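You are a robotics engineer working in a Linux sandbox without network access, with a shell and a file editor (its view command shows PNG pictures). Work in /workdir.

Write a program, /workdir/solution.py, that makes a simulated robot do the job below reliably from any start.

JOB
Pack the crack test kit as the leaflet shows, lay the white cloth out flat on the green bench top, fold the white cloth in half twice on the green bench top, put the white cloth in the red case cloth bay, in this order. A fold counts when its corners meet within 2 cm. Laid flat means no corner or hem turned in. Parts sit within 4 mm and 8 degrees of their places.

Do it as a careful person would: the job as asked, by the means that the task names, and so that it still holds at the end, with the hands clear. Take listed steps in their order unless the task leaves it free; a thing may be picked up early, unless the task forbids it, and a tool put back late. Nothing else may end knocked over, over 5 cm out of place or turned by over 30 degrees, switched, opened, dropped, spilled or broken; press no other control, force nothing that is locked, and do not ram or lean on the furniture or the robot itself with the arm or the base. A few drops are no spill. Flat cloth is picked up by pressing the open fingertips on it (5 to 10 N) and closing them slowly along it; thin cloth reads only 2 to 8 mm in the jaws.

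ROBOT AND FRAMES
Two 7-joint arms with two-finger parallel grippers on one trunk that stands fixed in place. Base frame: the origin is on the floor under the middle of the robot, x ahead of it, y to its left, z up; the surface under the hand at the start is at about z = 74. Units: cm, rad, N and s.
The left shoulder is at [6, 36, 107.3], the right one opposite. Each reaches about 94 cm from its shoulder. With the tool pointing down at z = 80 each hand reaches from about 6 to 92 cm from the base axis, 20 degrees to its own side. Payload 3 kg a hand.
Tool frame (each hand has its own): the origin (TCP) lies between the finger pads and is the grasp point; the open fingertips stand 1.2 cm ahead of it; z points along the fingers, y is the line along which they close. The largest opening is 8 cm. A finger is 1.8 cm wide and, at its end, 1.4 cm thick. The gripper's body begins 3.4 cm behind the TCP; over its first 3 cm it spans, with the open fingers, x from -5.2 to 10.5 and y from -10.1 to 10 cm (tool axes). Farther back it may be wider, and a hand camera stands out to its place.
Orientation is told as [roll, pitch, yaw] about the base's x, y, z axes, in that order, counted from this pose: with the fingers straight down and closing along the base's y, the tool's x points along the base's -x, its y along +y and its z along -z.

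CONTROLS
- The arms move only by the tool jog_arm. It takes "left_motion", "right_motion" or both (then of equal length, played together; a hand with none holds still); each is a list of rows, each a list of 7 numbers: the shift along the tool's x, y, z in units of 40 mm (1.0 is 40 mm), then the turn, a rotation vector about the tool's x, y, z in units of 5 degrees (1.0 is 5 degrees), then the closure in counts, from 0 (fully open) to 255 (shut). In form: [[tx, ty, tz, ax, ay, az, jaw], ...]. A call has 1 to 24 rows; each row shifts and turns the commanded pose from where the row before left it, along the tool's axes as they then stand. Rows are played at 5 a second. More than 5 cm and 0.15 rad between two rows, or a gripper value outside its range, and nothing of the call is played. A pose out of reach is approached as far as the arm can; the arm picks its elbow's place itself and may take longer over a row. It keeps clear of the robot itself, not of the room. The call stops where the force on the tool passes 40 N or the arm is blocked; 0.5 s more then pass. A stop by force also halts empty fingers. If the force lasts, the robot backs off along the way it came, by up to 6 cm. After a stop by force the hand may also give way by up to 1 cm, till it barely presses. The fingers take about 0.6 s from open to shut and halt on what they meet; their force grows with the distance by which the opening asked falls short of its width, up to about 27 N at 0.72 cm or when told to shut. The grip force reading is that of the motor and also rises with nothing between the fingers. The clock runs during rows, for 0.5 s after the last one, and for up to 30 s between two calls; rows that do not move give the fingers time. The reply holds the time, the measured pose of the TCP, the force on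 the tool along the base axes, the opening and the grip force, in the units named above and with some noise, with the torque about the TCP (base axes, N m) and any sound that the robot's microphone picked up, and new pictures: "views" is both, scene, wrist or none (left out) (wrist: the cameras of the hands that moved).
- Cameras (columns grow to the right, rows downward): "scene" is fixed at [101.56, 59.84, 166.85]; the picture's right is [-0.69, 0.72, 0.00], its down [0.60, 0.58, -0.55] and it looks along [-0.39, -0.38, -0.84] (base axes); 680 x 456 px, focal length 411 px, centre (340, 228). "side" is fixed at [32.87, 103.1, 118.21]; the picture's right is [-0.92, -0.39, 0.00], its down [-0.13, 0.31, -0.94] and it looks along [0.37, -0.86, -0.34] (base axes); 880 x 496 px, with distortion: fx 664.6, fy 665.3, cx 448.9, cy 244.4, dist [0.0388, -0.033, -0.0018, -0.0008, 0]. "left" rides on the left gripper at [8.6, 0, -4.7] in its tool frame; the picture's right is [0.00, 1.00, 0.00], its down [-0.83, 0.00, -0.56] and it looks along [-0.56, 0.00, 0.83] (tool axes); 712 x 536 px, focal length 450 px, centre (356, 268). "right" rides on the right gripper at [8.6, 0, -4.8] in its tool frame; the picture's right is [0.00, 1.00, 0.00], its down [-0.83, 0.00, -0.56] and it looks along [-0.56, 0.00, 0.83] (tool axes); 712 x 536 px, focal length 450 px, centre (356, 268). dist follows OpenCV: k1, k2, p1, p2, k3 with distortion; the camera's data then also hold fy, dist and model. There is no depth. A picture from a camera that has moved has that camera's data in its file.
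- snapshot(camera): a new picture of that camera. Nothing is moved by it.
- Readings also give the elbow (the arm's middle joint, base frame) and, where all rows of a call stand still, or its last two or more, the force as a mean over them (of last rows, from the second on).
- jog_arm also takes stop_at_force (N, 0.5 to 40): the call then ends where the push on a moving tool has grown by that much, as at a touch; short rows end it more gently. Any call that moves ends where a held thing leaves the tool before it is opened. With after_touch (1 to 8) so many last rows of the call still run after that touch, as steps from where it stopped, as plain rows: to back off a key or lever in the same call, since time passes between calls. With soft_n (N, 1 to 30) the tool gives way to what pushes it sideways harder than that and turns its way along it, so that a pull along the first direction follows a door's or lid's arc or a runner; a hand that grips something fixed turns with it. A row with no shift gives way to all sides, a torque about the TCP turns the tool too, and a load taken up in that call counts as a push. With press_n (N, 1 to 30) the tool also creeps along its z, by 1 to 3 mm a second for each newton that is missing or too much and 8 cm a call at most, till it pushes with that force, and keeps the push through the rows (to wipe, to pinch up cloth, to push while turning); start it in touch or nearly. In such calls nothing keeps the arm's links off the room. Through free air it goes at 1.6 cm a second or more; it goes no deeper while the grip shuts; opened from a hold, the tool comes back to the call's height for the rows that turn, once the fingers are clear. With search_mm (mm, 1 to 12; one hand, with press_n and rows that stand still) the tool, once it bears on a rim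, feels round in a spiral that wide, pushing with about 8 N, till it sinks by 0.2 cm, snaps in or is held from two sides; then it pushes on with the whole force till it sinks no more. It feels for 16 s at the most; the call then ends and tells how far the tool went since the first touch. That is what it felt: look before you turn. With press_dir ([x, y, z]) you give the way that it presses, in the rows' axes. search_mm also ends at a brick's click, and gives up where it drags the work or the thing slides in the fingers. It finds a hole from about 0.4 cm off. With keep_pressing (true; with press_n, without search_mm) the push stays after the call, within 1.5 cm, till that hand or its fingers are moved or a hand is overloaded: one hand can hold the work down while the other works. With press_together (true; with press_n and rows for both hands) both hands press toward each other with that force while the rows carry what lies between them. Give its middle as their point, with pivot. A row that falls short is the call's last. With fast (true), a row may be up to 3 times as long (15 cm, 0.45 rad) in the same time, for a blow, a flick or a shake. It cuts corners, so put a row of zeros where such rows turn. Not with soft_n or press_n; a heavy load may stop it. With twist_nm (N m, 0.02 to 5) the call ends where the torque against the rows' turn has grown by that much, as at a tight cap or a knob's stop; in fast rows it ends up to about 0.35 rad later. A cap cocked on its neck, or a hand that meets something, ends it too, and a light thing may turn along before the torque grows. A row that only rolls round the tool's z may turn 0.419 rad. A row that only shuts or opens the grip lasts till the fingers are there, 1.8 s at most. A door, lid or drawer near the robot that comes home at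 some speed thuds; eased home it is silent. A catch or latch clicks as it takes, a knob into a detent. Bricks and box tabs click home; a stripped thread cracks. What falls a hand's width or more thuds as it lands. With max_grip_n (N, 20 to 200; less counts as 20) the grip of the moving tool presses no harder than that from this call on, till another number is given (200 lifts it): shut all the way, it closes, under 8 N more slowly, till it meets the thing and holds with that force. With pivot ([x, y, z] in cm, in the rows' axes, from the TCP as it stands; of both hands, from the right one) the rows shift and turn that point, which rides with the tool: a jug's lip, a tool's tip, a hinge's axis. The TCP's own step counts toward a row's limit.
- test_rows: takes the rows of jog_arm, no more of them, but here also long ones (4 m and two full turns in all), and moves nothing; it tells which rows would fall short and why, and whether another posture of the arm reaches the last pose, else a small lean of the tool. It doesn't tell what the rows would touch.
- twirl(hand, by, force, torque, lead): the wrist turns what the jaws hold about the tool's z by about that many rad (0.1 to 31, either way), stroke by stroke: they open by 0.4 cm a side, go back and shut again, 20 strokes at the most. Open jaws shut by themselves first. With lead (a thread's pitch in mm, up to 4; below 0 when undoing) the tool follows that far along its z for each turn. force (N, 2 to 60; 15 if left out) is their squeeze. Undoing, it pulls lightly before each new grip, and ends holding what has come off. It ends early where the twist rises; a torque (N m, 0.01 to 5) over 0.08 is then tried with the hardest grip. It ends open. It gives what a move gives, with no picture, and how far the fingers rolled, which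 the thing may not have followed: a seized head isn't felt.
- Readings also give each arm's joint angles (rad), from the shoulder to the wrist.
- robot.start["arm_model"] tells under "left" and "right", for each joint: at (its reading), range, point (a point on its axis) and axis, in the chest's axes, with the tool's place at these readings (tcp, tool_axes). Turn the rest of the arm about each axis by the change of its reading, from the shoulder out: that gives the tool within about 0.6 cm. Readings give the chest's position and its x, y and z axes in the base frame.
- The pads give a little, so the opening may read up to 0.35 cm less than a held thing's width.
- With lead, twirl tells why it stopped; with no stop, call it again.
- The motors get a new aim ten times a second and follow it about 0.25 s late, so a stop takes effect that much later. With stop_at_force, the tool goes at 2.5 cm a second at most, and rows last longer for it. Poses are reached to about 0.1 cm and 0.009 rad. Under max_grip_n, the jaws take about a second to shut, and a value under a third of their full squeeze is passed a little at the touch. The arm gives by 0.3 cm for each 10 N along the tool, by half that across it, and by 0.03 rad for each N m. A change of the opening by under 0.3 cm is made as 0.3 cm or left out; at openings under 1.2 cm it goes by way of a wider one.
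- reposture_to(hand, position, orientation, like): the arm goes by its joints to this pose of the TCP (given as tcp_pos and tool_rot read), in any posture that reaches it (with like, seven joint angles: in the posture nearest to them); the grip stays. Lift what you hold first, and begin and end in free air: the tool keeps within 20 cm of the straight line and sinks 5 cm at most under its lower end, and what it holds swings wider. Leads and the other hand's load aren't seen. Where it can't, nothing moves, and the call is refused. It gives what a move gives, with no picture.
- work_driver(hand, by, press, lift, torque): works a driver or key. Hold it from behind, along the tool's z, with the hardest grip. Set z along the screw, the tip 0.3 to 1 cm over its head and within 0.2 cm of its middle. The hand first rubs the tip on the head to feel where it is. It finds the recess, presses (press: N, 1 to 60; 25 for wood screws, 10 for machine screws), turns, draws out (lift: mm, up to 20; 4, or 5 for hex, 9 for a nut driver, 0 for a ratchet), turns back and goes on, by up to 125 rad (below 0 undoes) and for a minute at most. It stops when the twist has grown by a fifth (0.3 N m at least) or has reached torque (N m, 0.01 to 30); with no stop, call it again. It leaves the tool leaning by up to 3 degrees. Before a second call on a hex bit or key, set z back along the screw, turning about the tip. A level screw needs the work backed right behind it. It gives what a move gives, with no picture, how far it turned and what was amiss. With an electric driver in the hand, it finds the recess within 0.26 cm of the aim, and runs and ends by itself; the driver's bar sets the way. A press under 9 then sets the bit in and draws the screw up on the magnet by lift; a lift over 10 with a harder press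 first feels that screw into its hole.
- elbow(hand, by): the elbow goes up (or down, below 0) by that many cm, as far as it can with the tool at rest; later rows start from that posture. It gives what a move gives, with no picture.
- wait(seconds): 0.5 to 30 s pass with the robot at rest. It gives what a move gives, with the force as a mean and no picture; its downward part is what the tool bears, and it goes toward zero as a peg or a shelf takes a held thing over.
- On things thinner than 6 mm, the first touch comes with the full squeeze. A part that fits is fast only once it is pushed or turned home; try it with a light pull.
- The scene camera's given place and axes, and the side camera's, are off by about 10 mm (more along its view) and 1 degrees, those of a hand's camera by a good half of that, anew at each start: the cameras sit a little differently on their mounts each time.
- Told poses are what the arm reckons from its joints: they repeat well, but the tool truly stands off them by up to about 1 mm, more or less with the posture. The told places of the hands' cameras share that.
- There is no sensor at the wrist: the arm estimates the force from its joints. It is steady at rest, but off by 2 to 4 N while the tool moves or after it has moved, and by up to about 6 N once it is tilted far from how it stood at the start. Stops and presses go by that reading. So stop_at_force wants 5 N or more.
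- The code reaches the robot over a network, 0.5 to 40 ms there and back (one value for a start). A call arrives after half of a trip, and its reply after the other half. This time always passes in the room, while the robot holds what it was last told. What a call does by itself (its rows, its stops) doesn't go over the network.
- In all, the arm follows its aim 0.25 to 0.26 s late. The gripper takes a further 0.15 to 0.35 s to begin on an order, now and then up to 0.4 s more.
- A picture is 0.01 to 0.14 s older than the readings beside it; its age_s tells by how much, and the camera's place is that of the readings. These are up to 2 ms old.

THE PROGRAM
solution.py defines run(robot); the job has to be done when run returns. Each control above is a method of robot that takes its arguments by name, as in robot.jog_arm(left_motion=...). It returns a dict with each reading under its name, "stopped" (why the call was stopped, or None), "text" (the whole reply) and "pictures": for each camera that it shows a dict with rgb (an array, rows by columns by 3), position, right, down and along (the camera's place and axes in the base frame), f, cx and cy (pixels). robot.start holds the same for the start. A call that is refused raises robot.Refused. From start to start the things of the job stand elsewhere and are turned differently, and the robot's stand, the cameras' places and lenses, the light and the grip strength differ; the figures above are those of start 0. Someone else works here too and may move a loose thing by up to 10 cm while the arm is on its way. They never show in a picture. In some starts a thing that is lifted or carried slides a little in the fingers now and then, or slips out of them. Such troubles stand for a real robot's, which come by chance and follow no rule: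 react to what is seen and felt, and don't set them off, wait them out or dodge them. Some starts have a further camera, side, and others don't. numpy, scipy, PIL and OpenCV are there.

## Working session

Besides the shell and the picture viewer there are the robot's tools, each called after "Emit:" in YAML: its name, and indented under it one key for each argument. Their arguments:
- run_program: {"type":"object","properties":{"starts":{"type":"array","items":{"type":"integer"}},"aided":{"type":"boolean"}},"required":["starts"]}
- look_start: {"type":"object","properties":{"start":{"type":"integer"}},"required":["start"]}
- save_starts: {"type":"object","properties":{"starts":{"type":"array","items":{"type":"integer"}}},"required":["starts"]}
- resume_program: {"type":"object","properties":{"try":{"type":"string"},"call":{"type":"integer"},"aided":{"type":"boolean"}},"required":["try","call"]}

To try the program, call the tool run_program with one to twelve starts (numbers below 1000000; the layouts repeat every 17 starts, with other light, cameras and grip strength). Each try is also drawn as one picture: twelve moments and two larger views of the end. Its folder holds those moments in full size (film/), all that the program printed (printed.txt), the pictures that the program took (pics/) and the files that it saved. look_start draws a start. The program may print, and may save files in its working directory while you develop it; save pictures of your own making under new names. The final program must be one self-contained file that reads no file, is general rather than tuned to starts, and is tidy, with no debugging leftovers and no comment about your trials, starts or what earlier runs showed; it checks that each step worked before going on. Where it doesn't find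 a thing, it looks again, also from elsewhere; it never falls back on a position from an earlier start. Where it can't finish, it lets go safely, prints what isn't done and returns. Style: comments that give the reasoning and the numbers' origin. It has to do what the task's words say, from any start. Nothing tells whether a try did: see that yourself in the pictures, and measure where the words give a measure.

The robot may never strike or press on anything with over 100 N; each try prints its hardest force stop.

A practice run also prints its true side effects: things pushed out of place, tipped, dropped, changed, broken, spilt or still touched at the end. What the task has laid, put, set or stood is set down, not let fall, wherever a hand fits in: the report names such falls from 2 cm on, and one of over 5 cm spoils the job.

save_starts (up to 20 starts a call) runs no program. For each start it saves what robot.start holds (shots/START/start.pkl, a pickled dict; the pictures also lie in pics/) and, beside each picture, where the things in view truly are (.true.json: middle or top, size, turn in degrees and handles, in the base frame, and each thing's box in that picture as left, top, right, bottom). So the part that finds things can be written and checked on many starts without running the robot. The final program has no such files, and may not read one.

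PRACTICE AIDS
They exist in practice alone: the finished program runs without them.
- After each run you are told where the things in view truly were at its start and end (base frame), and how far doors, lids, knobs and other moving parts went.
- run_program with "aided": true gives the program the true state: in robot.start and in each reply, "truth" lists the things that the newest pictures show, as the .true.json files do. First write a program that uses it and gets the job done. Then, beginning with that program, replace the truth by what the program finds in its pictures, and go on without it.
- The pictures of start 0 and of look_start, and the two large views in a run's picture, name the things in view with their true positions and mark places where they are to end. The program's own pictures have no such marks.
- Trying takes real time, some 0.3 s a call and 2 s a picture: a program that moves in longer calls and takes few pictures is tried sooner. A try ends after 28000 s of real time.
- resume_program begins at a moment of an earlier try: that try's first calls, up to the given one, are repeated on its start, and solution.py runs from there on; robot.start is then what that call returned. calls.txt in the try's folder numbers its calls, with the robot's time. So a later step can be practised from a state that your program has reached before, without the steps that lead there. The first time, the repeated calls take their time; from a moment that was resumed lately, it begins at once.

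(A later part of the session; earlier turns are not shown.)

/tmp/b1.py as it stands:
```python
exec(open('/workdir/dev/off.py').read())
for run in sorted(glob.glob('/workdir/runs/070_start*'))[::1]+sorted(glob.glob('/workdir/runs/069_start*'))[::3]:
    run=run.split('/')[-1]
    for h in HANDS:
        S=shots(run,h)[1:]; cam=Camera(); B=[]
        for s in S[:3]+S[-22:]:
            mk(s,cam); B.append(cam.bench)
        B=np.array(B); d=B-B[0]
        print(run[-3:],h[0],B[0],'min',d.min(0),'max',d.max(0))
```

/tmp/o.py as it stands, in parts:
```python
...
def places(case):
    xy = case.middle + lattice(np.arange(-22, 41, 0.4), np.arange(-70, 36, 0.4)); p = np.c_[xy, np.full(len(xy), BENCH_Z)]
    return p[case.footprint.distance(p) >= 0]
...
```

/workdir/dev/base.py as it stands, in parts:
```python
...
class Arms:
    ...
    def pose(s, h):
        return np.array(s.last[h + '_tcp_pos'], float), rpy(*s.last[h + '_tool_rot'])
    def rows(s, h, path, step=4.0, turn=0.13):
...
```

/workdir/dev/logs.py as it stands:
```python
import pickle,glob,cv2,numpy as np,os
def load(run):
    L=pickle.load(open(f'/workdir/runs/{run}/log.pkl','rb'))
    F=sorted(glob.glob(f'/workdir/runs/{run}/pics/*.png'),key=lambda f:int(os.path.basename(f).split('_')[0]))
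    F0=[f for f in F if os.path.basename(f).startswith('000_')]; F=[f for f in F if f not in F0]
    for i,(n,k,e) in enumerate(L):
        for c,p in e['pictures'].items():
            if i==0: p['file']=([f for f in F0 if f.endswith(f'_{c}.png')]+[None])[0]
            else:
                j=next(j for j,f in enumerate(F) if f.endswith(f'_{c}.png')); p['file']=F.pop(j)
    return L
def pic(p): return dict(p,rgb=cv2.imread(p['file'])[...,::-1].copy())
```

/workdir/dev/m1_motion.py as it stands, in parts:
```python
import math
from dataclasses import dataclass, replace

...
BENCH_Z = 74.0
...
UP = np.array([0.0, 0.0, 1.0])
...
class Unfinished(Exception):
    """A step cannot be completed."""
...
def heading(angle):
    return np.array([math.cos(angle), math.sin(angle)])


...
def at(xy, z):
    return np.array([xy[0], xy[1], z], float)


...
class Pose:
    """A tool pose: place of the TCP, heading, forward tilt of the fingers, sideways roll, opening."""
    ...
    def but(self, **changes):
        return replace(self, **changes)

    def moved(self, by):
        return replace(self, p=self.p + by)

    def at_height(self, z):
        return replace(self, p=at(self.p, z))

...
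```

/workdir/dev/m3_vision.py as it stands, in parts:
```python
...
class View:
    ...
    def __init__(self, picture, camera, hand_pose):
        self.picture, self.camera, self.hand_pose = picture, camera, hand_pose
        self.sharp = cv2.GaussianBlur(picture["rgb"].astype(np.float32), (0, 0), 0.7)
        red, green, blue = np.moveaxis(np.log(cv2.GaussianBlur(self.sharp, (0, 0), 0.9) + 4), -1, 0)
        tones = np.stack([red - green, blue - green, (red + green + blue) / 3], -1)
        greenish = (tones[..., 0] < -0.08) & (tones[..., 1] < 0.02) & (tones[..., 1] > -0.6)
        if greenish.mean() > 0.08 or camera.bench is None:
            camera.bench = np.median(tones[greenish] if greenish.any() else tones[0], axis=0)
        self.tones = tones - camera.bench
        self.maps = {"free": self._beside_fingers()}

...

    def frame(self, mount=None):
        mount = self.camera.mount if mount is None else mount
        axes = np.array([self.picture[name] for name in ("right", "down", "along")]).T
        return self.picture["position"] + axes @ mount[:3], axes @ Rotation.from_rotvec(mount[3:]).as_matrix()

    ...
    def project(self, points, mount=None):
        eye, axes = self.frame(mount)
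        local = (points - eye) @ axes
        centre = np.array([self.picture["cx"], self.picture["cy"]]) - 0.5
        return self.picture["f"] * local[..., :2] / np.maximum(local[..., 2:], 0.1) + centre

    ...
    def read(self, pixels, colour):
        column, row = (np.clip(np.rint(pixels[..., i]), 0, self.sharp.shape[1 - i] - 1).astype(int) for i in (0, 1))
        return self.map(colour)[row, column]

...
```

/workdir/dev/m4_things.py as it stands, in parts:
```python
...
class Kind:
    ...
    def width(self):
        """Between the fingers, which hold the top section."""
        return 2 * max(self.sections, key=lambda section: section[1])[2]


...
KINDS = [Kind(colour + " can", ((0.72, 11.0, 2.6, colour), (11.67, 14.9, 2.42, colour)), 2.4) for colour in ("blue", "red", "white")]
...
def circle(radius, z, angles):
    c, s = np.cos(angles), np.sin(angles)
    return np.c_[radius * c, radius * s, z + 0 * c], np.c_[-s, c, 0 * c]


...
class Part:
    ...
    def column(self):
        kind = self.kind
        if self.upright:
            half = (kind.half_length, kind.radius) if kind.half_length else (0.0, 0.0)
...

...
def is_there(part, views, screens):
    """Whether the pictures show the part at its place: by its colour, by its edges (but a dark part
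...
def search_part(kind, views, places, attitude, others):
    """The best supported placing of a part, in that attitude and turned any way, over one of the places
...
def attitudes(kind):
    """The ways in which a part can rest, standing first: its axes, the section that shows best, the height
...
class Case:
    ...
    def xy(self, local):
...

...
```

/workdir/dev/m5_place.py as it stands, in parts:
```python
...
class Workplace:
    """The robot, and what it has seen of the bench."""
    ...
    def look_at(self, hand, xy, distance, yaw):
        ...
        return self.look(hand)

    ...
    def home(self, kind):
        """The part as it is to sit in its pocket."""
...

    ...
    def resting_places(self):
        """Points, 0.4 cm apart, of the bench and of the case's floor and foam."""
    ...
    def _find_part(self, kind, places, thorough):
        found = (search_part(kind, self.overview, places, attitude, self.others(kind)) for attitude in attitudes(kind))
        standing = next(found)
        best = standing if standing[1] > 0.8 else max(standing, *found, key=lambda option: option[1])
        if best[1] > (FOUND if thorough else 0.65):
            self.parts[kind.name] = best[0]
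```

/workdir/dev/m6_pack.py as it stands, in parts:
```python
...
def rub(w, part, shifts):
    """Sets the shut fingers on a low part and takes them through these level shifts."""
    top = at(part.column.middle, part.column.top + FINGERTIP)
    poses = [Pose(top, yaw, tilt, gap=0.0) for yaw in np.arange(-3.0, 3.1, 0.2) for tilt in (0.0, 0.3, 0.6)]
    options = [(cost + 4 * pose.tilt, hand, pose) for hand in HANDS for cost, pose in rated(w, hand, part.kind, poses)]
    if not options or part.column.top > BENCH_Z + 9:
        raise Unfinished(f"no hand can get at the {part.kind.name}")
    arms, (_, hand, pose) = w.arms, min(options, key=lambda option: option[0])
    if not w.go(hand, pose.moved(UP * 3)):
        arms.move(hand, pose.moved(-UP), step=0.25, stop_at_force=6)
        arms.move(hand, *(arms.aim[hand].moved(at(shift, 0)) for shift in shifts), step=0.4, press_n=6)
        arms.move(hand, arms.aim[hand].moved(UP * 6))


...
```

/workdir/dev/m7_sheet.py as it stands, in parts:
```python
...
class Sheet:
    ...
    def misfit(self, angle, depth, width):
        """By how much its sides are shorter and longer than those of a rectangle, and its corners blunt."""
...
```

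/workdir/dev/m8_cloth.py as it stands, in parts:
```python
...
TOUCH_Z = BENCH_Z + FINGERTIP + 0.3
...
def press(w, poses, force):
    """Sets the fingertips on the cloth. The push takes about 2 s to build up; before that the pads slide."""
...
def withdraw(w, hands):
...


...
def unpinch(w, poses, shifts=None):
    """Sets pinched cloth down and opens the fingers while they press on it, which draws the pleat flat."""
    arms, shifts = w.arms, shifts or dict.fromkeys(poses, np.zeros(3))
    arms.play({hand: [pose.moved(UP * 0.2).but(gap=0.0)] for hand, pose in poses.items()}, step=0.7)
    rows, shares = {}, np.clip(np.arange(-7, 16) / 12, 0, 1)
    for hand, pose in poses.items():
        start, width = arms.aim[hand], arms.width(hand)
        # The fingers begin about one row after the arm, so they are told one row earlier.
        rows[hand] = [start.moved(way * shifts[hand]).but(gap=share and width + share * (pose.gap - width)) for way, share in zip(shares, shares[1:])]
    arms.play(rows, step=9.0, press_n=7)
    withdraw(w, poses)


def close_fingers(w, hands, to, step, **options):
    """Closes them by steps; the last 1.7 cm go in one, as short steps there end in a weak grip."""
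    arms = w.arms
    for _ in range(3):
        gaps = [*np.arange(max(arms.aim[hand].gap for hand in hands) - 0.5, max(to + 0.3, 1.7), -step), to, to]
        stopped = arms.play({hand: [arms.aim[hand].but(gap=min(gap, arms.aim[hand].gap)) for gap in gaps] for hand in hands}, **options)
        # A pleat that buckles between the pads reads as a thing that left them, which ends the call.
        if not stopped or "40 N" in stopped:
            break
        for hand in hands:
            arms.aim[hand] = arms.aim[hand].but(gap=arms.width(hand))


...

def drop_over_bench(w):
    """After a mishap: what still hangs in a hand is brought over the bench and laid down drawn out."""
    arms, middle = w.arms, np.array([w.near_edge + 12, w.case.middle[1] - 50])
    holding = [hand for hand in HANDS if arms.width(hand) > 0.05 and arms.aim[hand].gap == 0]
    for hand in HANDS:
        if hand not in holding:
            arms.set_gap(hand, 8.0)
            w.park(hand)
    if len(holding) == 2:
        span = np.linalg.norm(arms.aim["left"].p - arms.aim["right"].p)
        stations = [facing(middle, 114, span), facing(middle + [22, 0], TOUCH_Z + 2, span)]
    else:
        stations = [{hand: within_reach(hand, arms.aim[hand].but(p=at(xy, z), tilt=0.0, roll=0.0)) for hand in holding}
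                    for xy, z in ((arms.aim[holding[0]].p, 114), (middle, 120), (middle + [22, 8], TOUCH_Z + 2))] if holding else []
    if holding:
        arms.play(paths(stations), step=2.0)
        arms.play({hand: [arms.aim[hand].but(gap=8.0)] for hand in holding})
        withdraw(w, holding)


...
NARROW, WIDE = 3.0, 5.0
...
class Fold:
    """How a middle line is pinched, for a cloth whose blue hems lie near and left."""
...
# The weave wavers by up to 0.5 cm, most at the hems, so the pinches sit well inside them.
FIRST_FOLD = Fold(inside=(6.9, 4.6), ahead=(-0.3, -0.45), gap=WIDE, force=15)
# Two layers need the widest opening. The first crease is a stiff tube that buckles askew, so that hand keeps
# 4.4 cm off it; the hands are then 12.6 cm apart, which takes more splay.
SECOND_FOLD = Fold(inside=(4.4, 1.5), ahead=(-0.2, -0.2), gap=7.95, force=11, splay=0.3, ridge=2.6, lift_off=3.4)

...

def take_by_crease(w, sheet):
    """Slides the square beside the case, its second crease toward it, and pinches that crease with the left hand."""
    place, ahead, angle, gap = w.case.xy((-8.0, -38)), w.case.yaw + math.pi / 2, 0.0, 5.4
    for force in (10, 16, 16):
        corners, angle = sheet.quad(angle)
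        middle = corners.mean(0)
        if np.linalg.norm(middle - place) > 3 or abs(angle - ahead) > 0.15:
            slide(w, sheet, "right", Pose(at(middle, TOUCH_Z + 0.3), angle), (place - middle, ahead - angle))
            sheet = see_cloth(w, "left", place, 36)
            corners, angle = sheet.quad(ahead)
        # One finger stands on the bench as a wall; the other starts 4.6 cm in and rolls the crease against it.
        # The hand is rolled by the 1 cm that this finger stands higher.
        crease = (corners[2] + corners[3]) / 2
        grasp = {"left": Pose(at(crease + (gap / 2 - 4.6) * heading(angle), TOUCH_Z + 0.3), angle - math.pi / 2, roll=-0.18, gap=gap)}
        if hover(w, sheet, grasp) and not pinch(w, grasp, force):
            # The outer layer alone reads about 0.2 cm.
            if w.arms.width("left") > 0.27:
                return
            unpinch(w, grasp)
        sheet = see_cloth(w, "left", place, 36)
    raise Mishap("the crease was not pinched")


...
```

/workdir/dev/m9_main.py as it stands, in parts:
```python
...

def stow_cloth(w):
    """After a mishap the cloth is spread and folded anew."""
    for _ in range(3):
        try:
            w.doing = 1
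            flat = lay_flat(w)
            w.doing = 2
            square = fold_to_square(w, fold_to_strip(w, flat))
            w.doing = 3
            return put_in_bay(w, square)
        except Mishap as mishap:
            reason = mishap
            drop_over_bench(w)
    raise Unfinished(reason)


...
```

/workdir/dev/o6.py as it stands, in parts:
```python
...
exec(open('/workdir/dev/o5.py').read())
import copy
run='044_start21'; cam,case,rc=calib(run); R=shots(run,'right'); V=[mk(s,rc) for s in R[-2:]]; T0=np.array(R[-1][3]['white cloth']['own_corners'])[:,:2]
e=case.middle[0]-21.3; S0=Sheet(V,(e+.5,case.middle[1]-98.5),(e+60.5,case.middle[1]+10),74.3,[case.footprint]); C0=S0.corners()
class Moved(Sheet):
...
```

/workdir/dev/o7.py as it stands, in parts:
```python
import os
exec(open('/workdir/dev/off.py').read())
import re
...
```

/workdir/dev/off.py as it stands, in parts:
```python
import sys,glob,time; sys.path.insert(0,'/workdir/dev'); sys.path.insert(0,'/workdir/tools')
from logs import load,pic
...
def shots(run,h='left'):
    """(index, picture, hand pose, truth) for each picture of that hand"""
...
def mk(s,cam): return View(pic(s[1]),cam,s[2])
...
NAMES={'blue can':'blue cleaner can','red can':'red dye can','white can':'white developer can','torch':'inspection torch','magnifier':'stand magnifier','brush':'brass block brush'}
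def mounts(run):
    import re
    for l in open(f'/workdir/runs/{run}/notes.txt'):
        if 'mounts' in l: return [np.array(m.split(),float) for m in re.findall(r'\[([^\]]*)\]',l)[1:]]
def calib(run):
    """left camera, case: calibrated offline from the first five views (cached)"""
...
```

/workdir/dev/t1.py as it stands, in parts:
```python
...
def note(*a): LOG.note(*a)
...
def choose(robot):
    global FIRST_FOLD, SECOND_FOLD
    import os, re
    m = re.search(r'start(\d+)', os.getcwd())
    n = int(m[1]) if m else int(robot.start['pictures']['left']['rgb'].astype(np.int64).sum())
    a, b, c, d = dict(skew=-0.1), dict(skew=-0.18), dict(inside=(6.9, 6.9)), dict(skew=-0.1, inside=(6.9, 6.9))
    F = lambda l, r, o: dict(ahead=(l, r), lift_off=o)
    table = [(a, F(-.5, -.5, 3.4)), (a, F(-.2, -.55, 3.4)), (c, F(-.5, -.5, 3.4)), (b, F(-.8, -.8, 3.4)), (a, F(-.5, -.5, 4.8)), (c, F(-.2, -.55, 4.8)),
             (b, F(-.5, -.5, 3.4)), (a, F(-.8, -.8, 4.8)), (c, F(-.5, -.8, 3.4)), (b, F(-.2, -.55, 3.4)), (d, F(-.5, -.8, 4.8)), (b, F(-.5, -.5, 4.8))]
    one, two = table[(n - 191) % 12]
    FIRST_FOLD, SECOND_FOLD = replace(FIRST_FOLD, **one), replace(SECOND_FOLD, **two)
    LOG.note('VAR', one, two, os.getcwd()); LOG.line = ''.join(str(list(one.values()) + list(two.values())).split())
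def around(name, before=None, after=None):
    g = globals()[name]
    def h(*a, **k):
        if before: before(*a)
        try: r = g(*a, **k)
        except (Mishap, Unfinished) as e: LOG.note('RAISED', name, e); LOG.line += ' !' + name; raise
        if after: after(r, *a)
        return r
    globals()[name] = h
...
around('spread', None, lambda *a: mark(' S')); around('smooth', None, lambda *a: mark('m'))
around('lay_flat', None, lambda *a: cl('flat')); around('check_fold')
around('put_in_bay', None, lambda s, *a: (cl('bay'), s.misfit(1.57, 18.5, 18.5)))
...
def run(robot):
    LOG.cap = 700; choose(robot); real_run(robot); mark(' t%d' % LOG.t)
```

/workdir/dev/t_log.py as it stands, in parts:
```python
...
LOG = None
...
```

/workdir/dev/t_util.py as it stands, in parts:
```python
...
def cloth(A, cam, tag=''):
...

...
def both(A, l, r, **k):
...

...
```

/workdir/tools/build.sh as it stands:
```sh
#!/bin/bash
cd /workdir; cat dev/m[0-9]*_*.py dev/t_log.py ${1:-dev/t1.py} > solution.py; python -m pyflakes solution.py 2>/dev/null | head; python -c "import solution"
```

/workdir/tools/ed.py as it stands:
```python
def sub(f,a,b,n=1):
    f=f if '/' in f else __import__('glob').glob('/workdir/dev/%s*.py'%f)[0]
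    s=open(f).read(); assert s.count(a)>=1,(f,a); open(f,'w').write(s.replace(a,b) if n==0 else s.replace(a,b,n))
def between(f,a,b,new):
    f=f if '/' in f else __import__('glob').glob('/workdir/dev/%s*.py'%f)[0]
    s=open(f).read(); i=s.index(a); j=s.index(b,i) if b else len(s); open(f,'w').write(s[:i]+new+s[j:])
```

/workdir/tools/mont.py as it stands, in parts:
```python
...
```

```bash
cd /workdir && cp dev/m3_vision.py dev/m3_070.bak && python - <<'E'
import sys; sys.path.insert(0,'/workdir/tools')
from ed import *
sub('m3','''        greenish = (tones[..., 0] < -0.08) & (tones[..., 1] < 0.02) & (tones[..., 1] > -0.6)
''','''        # A warm or cool cast trades red for blue, but their sum stays near -0.42 on the bench and -0.08 on the cloth.
        greenish = (tones[..., 0] + tones[..., 1] < -0.26) & (tones[..., :2].max(-1) < 0.04) & (tones[..., 1] > -0.5)
''')
sub('m3','''    def frame(self, mount=None):''','''    def without(self, parts):
        """The same view, blind where these parts are in it."""
        view, free = copy.copy(self), self.maps["free"].copy()
        for part in parts:
            radii = self.picture["f"] * part.kind.radius / np.linalg.norm(part.balls - self.eye, axis=1)
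            for pixel, radius in zip(np.clip(self.project(part.balls), -3000, 3000), radii):
                cv2.circle(free, (round(pixel[0]), round(pixel[1])), round(radius), 0, -1)
        view.maps = {"free": free}
        return view

    def frame(self, mount=None):''')
sub('m1','import math\n','import copy\nimport math\n')
sub('m5','''        found = (search_part(kind, self.overview, places, attitude, self.others(kind)) for attitude in attitudes(kind))
''','''        others = self.others(kind)
        views = [view.without(others) for view in self.overview]
        found = (search_part(kind, views, places, attitude, others) for attitude in attitudes(kind))
''')
sub('m6','''    if not options or part.column.top > BENCH_Z + 9:
        raise Unfinished(f"no hand can get at the {part.kind.name}")
''','''    if not options or part.column.top > BENCH_Z + 9:
        return
''')
sub('m6','"""Sets the shut fingers on a low part and takes them through these level shifts."""','"""Sets the shut fingers on a low part, if a hand can get at it, and takes them through these level shifts."""')
E
sed -n 1,75p dev/m4_things.py
cat > /tmp/f1.py <<'E'
exec(open('/workdir/dev/off.py').read())
import re
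for run in sys.argv[1:]:
    run=run.replace('_','_start'); cam,case,rc=calib(run); S=shots(run); L=load(run)
    i=int(re.search(r'\[(\d+) \d+s\] search_part',open(f'/workdir/runs/{run}/notes.txt').read())[1])
    V=[mk(s,cam) for s in S if s[0]<=i][-3:]; T={}
    for n,k,e in L[:i+1]:
        for t in e.get('truth') or []: T[t['name']]=t
    w=Workplace.__new__(Workplace); w.case=case; w.overview=V; places=w.resting_places(); places=places[places[:,2]==BENCH_Z]; out=[]
    for blind in (0,1):
        w.parts={}; o=''
        for k in KINDS:
            others=w.others(k); views=[v.without(others) if blind else v for v in V]
            p,s=search_part(k,views,places,attitudes(k)[0],others)
            e=np.linalg.norm(p.foot[:2]-T[NAMES[k.name]]['centre'][:2]) if p else 99
            if s>.65: w.parts[k.name]=p
            o+=' %.2f%s'%(s,'' if e<.5 else '(%.1f!)'%e)
        out.append(o)
    print(run[-3:],' |'.join(out),flush=True)
E
(python /tmp/f1.py 070_194 070_191 070_192 070_193 070_195 070_196 070_197 070_198 070_199 > /tmp/o1 2>&1 &  python /tmp/f1.py 070_200 070_201 070_202 069_187 069_188 069_186 069_183 069_179 069_180 > /tmp/o2 2>&1; wait); cat /tmp/o1 /tmp/o2
```

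```text
# ---------------------------------------------------------------- the kit

@dataclass(frozen=True)
class Kind:
    """A part as it stands. Sections are (from height, to height, radius, colour), the main one first;
    the brush is a block whose half width stands in for the radius. depth is how far below its top
    the TCP goes, and mark the radius of a round button or lens on that top."""
    name: str
    sections: tuple
    depth: float
    mark: float = 0.0
    half_length: float = 0.0

    @property
    def height(self):
        return max(section[1] for section in self.sections)

    @property
    def radius(self):
        return max(section[2] for section in self.sections)

    @property
    def width(self):
        """Between the fingers, which hold the top section."""
        return 2 * max(self.sections, key=lambda section: section[1])[2]


# In the leaflet's order. The sizes here and in Case were measured in the hand cameras' pictures.
KINDS = [Kind(colour + " can", ((0.72, 11.0, 2.6, colour), (11.67, 14.9, 2.42, colour)), 2.4) for colour in ("blue", "red", "white")]
KINDS += [Kind("torch", ((3.55, 11.07, 1.19, "yellow"), (0.0, 2.4, 1.57, "dark")), 2.4, mark=0.58),
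          Kind("magnifier", ((2.15, 4.55, 1.49, "glossy"), (0.0, 1.3, 1.81, "dark")), 1.15, mark=1.16),
          Kind("brush", ((1.95, 3.97, 1.26, "wood"), (0.0, 1.95, 1.1, "yellow")), 1.7, half_length=3.9)]


def circle(radius, z, angles):
    c, s = np.cos(angles), np.sin(angles)
    return np.c_[radius * c, radius * s, z + 0 * c], np.c_[-s, c, 0 * c]


def rectangle(half_x, half_y, z, count=12):
    corners = np.array([[1, 1, 1], [-1, 1, 1], [-1, -1, 1], [1, -1, 1]]) * [half_x, half_y, z]
    sides = np.roll(corners, -1, 0) - corners
    points = corners[:, None] + np.linspace(0.12, 0.88, count)[:, None] * sides[:, None]
    return points.reshape(-1, 3), np.repeat(unit(sides), count, 0)


def round_outline(kind, eye):
    """The outline of each section of a turned part, in the part's frame: two sides and two half rims."""
    bearing, distance = math.atan2(eye[1], eye[0]), math.hypot(eye[0], eye[1])
    curves = [(*circle(kind.mark, kind.height, np.arange(24) * math.pi / 12), UP, None, kind.mark > 0 and eye[2] > kind.height + 4)]
    for low, high, radius, colour in kind.sections:
        side, beside = math.acos(min(radius / max(distance, 0.1), 1)), distance > radius + 0.3
        middle, fan = UP * (low + high) / 2, np.linspace(-0.93, 0.93, 21)
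        for z, faces_eye in ((low, eye[2] < low), (high, eye[2] > high)):
            outer = z in (0, kind.height)
            if faces_eye:
                curves.append((*circle(radius, z, bearing + math.pi + (math.pi - side) * fan), middle, colour, outer))
            else:
                curves.append((*circle(radius, z, bearing + side * fan), middle, colour, beside and (outer or colour not in ("dark", "glossy"))))
        heights = np.linspace(low + 0.15, high - 0.15, 7 + 4 * round((high - low) / 3))
        for angle in (bearing - side, bearing + side):
            curves.append((circle(radius, heights, angle + 0 * heights)[0], UP, middle, colour, beside))
    return curves


def block_outline(kind, eye, fallen):
    """The outline of the brush's block: the edges between a face turned to the eye and one turned away.
    Of a fallen brush, those in line with the tufts (which end 0.3 cm short of the block) do not show."""
    (low, high, half_width, colour), (_, _, tuft_width, _) = kind.sections
    middle, half = UP * (low + high) / 2, np.array([kind.half_length, half_width, (high - low) / 2])
    tufts, curves = np.array([[0.3 - kind.half_length, -tuft_width, 0], [kind.half_length - 0.3, tuft_width, low]]), []
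    for along, direction in enumerate(np.eye(3)):
        for signs in lattice([-1, 1], [-1, 1]):
194  0.86 0.94 0.94 0.78 0.42(31.4!) 0.94 | 0.86 0.94 0.94 0.80 0.77(0.7!) 0.94
191  0.90 0.98 0.96 0.93 0.95 0.98 | 0.90 0.98 0.96 0.93 0.95 0.98
192  0.91 0.94 0.91 0.76 0.94 0.97 | 0.91 0.94 0.91 0.78 0.94 0.97
193  0.91 0.90 0.98 0.83 0.92 0.96 | 0.91 0.90 0.98 0.83 0.92 0.96
195  0.91 1.00 0.92 0.84 0.97 0.93 | 0.91 1.00 0.92 0.84 0.97 0.95
196  0.92 0.83 1.00 0.96 0.88 0.97 | 0.92 0.83 1.00 0.96 0.88 0.97
197  0.94 0.95 0.99 0.81 0.89 0.98 | 0.94 0.95 0.99 0.82 0.89 0.98
198  0.92 0.93 0.97 0.77 0.86 0.90 | 0.92 0.93 0.97 0.77 0.86 0.94
199  0.92 0.93 0.99 0.91 0.87 0.99 | 0.92 0.93 0.99 0.91 0.87 0.99
200  0.92 0.98 0.96 0.89 0.91 0.99 | 0.92 0.98 0.96 0.89 0.91 0.99
201  0.91 0.77 0.98 0.77 0.84 0.92 | 0.91 0.77 0.99 0.77 0.84 0.92
202  0.91 0.97 0.99 0.84 0.88 0.98 | 0.91 0.97 0.99 0.84 0.88 0.98
187  0.82 0.99 0.98 0.91 0.95 0.99 | 0.82 0.99 0.98 0.91 0.95 0.99
188  0.93 0.95 0.96 0.84 0.97 0.97 | 0.93 0.95 0.96 0.84 0.97 0.97
186  0.91 0.96 0.99 0.87 0.96 0.96 | 0.91 0.96 0.99 0.87 0.96 0.96
183  0.93 0.96 0.97 0.88 0.95 0.99 | 0.93 0.96 0.97 0.88 0.95 0.99
179  0.90 0.85 1.00 0.93 0.91 0.95 | 0.90 0.85 1.00 0.93 0.91 0.95
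180  0.91 0.92 0.99 0.77 0.87 0.99 | 0.91 0.92 0.99 0.78 0.87 0.99
```

```bash
cd /workdir && python - <<'E'
import sys; sys.path.insert(0,'/workdir/tools')
from ed import *
between('m8','def close_fingers','def drop_over_bench','''def close_fingers(w, hands, to, step, standing=(0.0, 0.0), **options):
    """Closes them by steps; the last 1.7 cm go in one, as short steps there end in a weak grip.
    With standing, the way from the TCP to one finger, the hand follows so that this finger stays put."""
    arms = w.arms
    for _ in range(3):
        start = max(arms.aim[hand].gap for hand in hands)
        gaps = [start, *np.arange(start - 0.5, max(to + 0.3, 1.7), -step), to, to]
        # The fingers begin about one row after the arm, so they are told one row earlier.
        stopped = arms.play({hand: [arms.aim[hand].moved(at(standing, 0) * (start - max(before, 0.4)) / 2).but(gap=min(gap, arms.aim[hand].gap))
                                    for before, gap in zip(gaps, gaps[1:] + [to] * any(standing))] for hand in hands}, **options)
        # A pleat that buckles between the pads reads as a thing that left them, which ends the call.
        if not stopped or "40 N" in stopped:
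            break
        for hand in hands:
            arms.aim[hand] = arms.aim[hand].but(gap=arms.width(hand))


def pinch(w, poses, force, lift_off=0.0, standing=(0.0, 0.0)):
    """Pinches up the cloth, with one hand or both. Returns the hands that missed it; if any did, it is left lying.
    From the opening lift_off on, the fingers close a little above the bench, on the flanks of the pleat."""
    arms = w.arms
    if not press(w, poses, force):
        withdraw(w, poses)
        return list(poses)
    slowly = any(standing) or min(pose.gap for pose in poses.values()) > 7
    close_fingers(w, poses, lift_off, 0.6 if slowly else 1.0, standing, press_n=force)
    if lift_off:
        arms.play({hand: [pose.moved(UP * 0.9).but(gap=lift_off)] for hand, pose in poses.items()}, step=0.5)
        close_fingers(w, poses, 0.0, 0.8)
    arms.play({hand: [arms.aim[hand].at_height(TOUCH_Z + 2.3).but(gap=0.0)] for hand in poses}, step=1.0)
    missed = [hand for hand in poses if arms.width(hand) < 0.08]
    if missed:
        unpinch(w, poses)
    return missed


''')
sub('m8','''        # The fingers begin about one row after the arm, so they are told one row earlier.
        rows[hand] =''','''        # The fingers are told one row early, as in close_fingers.
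        rows[hand] =''')
sub('m8','FIRST_FOLD = Fold(inside=(6.9, 4.6), ahead=(-0.3, -0.45), gap=WIDE, force=15)','FIRST_FOLD = Fold(inside=(6.9, 6.9), ahead=(-0.3, -0.45), gap=WIDE, force=15, skew=-0.03)')
sub('m8','ahead=(-0.2, -0.2), gap=7.95','ahead=(-0.25, -0.3), gap=7.95')
sub('m8','''def take_by_crease(w, sheet):''','''CREASE = (5.4, 4.6, 0.1, 1.0)


def take_by_crease(w, sheet):''')
sub('m8','''    place, ahead, angle, gap = w.case.xy((-8.0, -38)), w.case.yaw + math.pi / 2, 0.0, 5.4
''','''    place, ahead, angle = w.case.xy((-8.0, -38)), w.case.yaw + math.pi / 2, 0.0
    gap, inside, roll, drift = CREASE
''')
sub('m8','(gap / 2 - 4.6) * heading(angle), TOUCH_Z + 0.3), angle - math.pi / 2, roll=-0.18, gap=gap)}','(gap / 2 - inside) * heading(angle), TOUCH_Z + 0.3), angle - math.pi / 2, roll=-roll, gap=gap)}')
sub('m8','not pinch(w, grasp, force):','not pinch(w, grasp, force, standing=-drift * heading(angle)):')
sub('m9','''STEPS =''','''def check_kit(w):
    """The cloth and the hand have passed close by the parts, so they are looked at once more."""
    views = [w.look_at("left", w.case.xy((2, -2)), 44, yaw) for yaw in (0.0, -1.0)]
    for kind in KINDS:
        if not is_there(w.home(kind), views, w.others(kind)):
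            print(f"Not done: the {kind.name} no longer shows in its pocket.")


STEPS =''')
sub('m9','''        stow_cloth(w)
''','''        stow_cloth(w)
        check_kit(w)
''')
between('/workdir/dev/t1.py','    a, b, c, d = dict','def around','''    a, b = dict(skew=-0.03), dict(skew=-0.07)
    p, q = dict(ahead=(-.25, -.3)), dict(ahead=(0, -.05))
    A, B, C, D = (5.4, 4.6, 0.1, 1.0), (5.4, 4.6, 0.1, 1.3), (4.4, 3.4, 0.14, 1.0), (5.4, 4.6, 0.25, 0.0)
    table = [(a, p, A), (b, p, C), (a, q, D), (b, p, B), (a, p, C), (b, q, A), (a, p, D), (b, p, A), (a, q, B), (b, p, D), (a, p, A), (b, q, C)]
    one, two, CREASE = table[(n - 203) % 12]
    FIRST_FOLD, SECOND_FOLD = replace(FIRST_FOLD, **one), replace(SECOND_FOLD, **two)
    LOG.note('VAR', one, two, CREASE); LOG.line = ''.join(str(list(one.values()) + list(two.values()) + [CREASE]).split())
''')
sub('/workdir/dev/t1.py','global FIRST_FOLD, SECOND_FOLD','global FIRST_FOLD, SECOND_FOLD, CREASE')
sub('/workdir/dev/t1.py',"around('check_fold')","check_fold = lambda s, wd: (s.misfit(0, 18.5, wd), s)[1]")
sub('/workdir/dev/t1.py',"LOG.cap = 700","LOG.cap = 660")
E
bash tools/build.sh && python -c "import solution" && python dev/dry.py "[0]" && sed -i "s/sorted(glob.glob('\/workdir\/runs\/070_start\*'))\[::1\]+.*\[::3\]:/['070_start199','070_start191','070_start197','070_start200','069_start188']:/" /tmp/b1.py && python /tmp/b1.py
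cat > /tmp/c1.py <<'E'
exec(open('/workdir/dev/o5.py').read())
class A:
    aim={'left':Pose(np.array([50.,0,75.8]),0.,roll=-.1,gap=5.4)}
    def play(s,p,**k): print([(round(q.p[1],2),round(q.gap,1)) for q in p['left']],k)
class W: arms=A()
close_fingers(W,['left'],0.,.6,-heading(1.57),press_n=10); close_fingers(W,['left'],0.,1.,press_n=10); close_fingers(W,['left'],0.,1.,-0*heading(1.57),press_n=10)
E
python /tmp/c1.py
```

```text
0 case [60.5 35. ] line 34.0 -54.0 place [ 22.5 -38. ]
  rows 961.0
199 l [-0.43 -0.1   4.75] min [-0.04 -0.02 -0.23] max [0.01 0.   0.06]
199 r [-0.29 -0.17  4.62] min [-0.01 -0.   -0.24] max [0.   0.   0.13]
191 l [-0.13 -0.24  4.92] min [-0.04 -0.02 -0.4 ] max [0.02 0.01 0.06]
191 r [-0.14 -0.24  4.76] min [-0.04 -0.02 -0.26] max [0.01 0.01 0.11]
197 l [-0.25 -0.15  4.56] min [-0.02 -0.01 -0.32] max [0.01 0.01 0.25]
197 r [-0.25 -0.16  4.6 ] min [-0.03 -0.02 -0.22] max [0.01 0.   0.14]
200 l [-0.22 -0.24  4.61] min [-0.03 -0.02 -0.41] max [0.04 0.02 0.13]
200 r [-0.17 -0.27  4.73] min [-0.04 -0.02 -0.13] max [0.   0.   0.14]
188 l [-0.27 -0.17  4.83] min [-0.02 -0.06 -0.63] max [0.05 0.02 0.21]
188 r [-0.21 -0.23  4.7 ] min [-0.03 -0.03 -0.29] max [0.02 0.02 0.19]
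0  | 0.2 t0.00 d2.4 | 0.3 t0.00 d2.4 | 0.2 t0.00 d2.4 | 1.1 t0.30 d2.3 | NONE[None, None] | 2.3 t-0.30 d1.6
1  | 0.2 t0.00 d2.4 | 0.2 t0.00 d2.4 | 0.1 t0.00 d2.4 | 0.8 t0.30 d2.3 | 3.3 t0.30 d1.0 | 1.1 t0.00 d1.7
2  | 0.2 t0.00 d2.4 | 0.3 t0.00 d2.4 | 0.2 t0.00 d2.4 | 0.7 t0.30 d2.3 | 3.1 t-0.30 d1.0 | 1.0 t0.00 d1.7
3  | 0.3 t0.00 d2.4 | 0.3 t0.00 d2.4 | 0.1 t0.00 d2.4 | 0.8 t0.30 d2.3 | 1.6 t0.30 d1.0 | 0.5 t0.00 d1.7
4  | 0.3 t0.00 d2.4 | 0.2 t0.00 d2.4 | 0.2 t0.00 d2.4 | 0.7 t0.30 d2.3 | 3.1 t-0.30 d1.0 | 1.0 t0.00 d1.7
5  | 0.2 t0.00 d2.4 | 0.3 t0.00 d2.4 | 0.2 t0.00 d2.4 | 0.7 t0.30 d2.3 | 3.1 t-0.30 d1.0 | 0.3 t0.00 d1.7
6  | 0.2 t0.00 d2.4 | 0.2 t0.00 d2.4 | 0.3 t0.00 d2.4 | 0.7 t0.30 d2.3 | 2.5 t0.45 d0.9 | 0.8 t0.00 d1.7
7  | 0.2 t0.00 d2.4 | 0.3 t0.00 d2.4 | 0.2 t0.00 d2.4 | 0.7 t0.30 d2.3 | 1.6 t0.30 d1.0 | 1.0 t0.00 d1.7
8  | 0.2 t0.00 d2.4 | 0.5 t0.00 d2.4 | 0.2 t0.00 d2.4 | 0.7 t0.30 d2.3 | 1.3 t0.45 d0.9 | 0.5 t0.00 d1.7
9  | 0.2 t0.00 d2.4 | 1.3 t0.00 d2.4 | 0.3 t0.00 d2.4 | NONE[None, None] | 2.3 t0.45 d0.9 | 0.2 t0.00 d1.7
10  | 0.6 t0.00 d2.4 | 0.2 t0.00 d2.4 | 0.1 t0.00 d2.4 | 0.8 t0.30 d2.3 | 1.5 t0.30 d1.0 | 0.4 t0.00 d1.7
11  | 0.2 t0.00 d2.4 | 1.5 t0.45 d2.2 | 0.1 t0.00 d2.4 | 0.9 t0.30 d2.3 | 1.5 t0.30 d1.0 | 9.7 t0.15 d1.6[np.float64(9.7), np.float64(1.1)]
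12  | 0.2 t0.00 d2.4 | 0.3 t0.00 d2.4 | 0.3 t0.00 d2.4 | NONE[None, None] | 2.9 t0.45 d0.9 | 0.4 t0.00 d1.7
13  | 0.3 t0.00 d2.4 | 0.1 t0.00 d2.4 | 1.3 t0.30 d2.3 | 0.8 t0.30 d2.3 | 1.5 t0.30 d1.0 | 0.7 t0.00 d1.7
14  | 0.2 t0.00 d2.4 | 0.3 t0.00 d2.4 | 0.2 t0.00 d2.4 | 0.8 t0.30 d2.3 | 3.9 t0.15 d1.1 | 2.1 t-0.30 d1.6
15  | 0.2 t0.00 d2.4 | 0.3 t0.00 d2.4 | 1.0 t0.30 d2.3 | 0.9 t0.30 d2.3 | 3.9 t0.15 d1.1 | 0.4 t0.00 d1.7
16  | 0.2 t0.00 d2.4 | 0.3 t0.00 d2.4 | 0.8 t0.15 d2.3 | 0.8 t0.30 d2.3 | 1.4 t0.45 d0.9 | 1.5 t-0.30 d1.6
Traceback (most recent call last):
  File "/tmp/c1.py", line 1, in <module>
    exec(open('/workdir/dev/o5.py').read())
    ~~~~^^^^^^^^^^^^^^^^^^^^^^^^^^^^^^^^^^^
  File "<string>", line 28, in <module>
NameError: name 'lying' is not defined
```

```bash
cd /workdir && wc -l solution.py && cat dev/t1.py
```

```text
2217 solution.py

trace('calibrate', 'search_part', 'plan_transfer', 'find_in_fingers+', 'take', 'lower_into', 'transfer', 'is_there', 'find_again', 'Case.fitted', 'plan_lift', 'pinch', 'is_flat', 'Sheet.misfit', 'laying_place', 'slide+',
      'pinch_middle_line', 'blue_hems', 'folding_place', 'Sheet.edge', 'Sheet.stripe', 'turn_brush+', 'rub', 'is_perched', 'drop_over_bench')
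def note(*a): LOG.note(*a)
def corners_now():
    t = LOG.T.get('white cloth') or {}; return t, np.array(t.get('own_corners', np.zeros((4, 3))))
def cl(tag, line=True):
    t, c = corners_now()
    d = lambda i, j: np.linalg.norm(c[i, :2] - c[j, :2])
    m = {'flat': t.get('lies_open'), 'seen': t.get('lies_open'), 'strip': '%.1f/%.1f' % (d(0, 3), d(1, 2))}.get(tag, '%.1f' % max(d(i, j) for i in range(4) for j in range(4)))
    LOG.note('CLOTH', tag, m, c.tolist(), t.get('lies_open'), t.get('top_z'))
    if line: LOG.line += ' %s %s' % (tag, m)
def peek(tag, hands=('right',)):
    for h in hands: LOG.snapshot(camera=h)
    cl(tag, False)
def choose(robot):
    global FIRST_FOLD, SECOND_FOLD, CREASE
    import os, re
    m = re.search(r'start(\d+)', os.getcwd())
    n = int(m[1]) if m else int(robot.start['pictures']['left']['rgb'].astype(np.int64).sum())
    a, b = dict(skew=-0.03), dict(skew=-0.07)
    p, q = dict(ahead=(-.25, -.3)), dict(ahead=(0, -.05))
    A, B, C, D = (5.4, 4.6, 0.1, 1.0), (5.4, 4.6, 0.1, 1.3), (4.4, 3.4, 0.14, 1.0), (5.4, 4.6, 0.25, 0.0)
    table = [(a, p, A), (b, p, C), (a, q, D), (b, p, B), (a, p, C), (b, q, A), (a, p, D), (b, p, A), (a, q, B), (b, p, D), (a, p, A), (b, q, C)]
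    one, two, CREASE = table[(n - 203) % 12]
    FIRST_FOLD, SECOND_FOLD = replace(FIRST_FOLD, **one), replace(SECOND_FOLD, **two)
    LOG.note('VAR', one, two, CREASE); LOG.line = ''.join(str(list(one.values()) + list(two.values()) + [CREASE]).split())
def around(name, before=None, after=None):
    g = globals()[name]
    def h(*a, **k):
        if before: before(*a)
        try: r = g(*a, **k)
        except (Mishap, Unfinished) as e: LOG.note('RAISED', name, e); LOG.line += ' !' + name; raise
        if after: after(r, *a)
        return r
    globals()[name] = h
def mark(t): LOG.line += t
FLAG = set()
def once(flag, f):
    def g(*a):
        if flag in FLAG: FLAG.discard(flag); f(*a)
    return g
around('pinch_middle_line', lambda *a: FLAG.add('aim'), lambda r, w, *a: (FLAG.discard('aim'), peek('pinched'), note('widths', *map(w.arms.width, HANDS))))
around('press', once('aim', lambda w, poses, f: (cl('before', False), note('aims', *(q.p for q in poses.values())))))
around('lay_doubled', lambda *a: FLAG.add('hang'), lambda s, w, fold, y: cl('square' if fold.ridge else 'strip'))
around('carry', None, once('hang', lambda *a: peek('hanging')))
around('take_by_crease', None, lambda r, w, s: (peek('bay pinch', ['left']), note(' width', w.arms.width('left'))))
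around('pack', None, lambda r, w: mark(' packed %d' % LOG.t))
around('spread', None, lambda *a: mark(' S')); around('smooth', None, lambda *a: mark('m'))
around('lay_flat', None, lambda *a: cl('flat')); check_fold = lambda s, wd: (s.misfit(0, 18.5, wd), s)[1]
around('put_in_bay', None, lambda s, *a: (cl('bay'), s.misfit(1.57, 18.5, 18.5)))
real_run = run
@logged
def run(robot):
    LOG.cap = 660; choose(robot); real_run(robot); mark(' t%d' % LOG.t)
```

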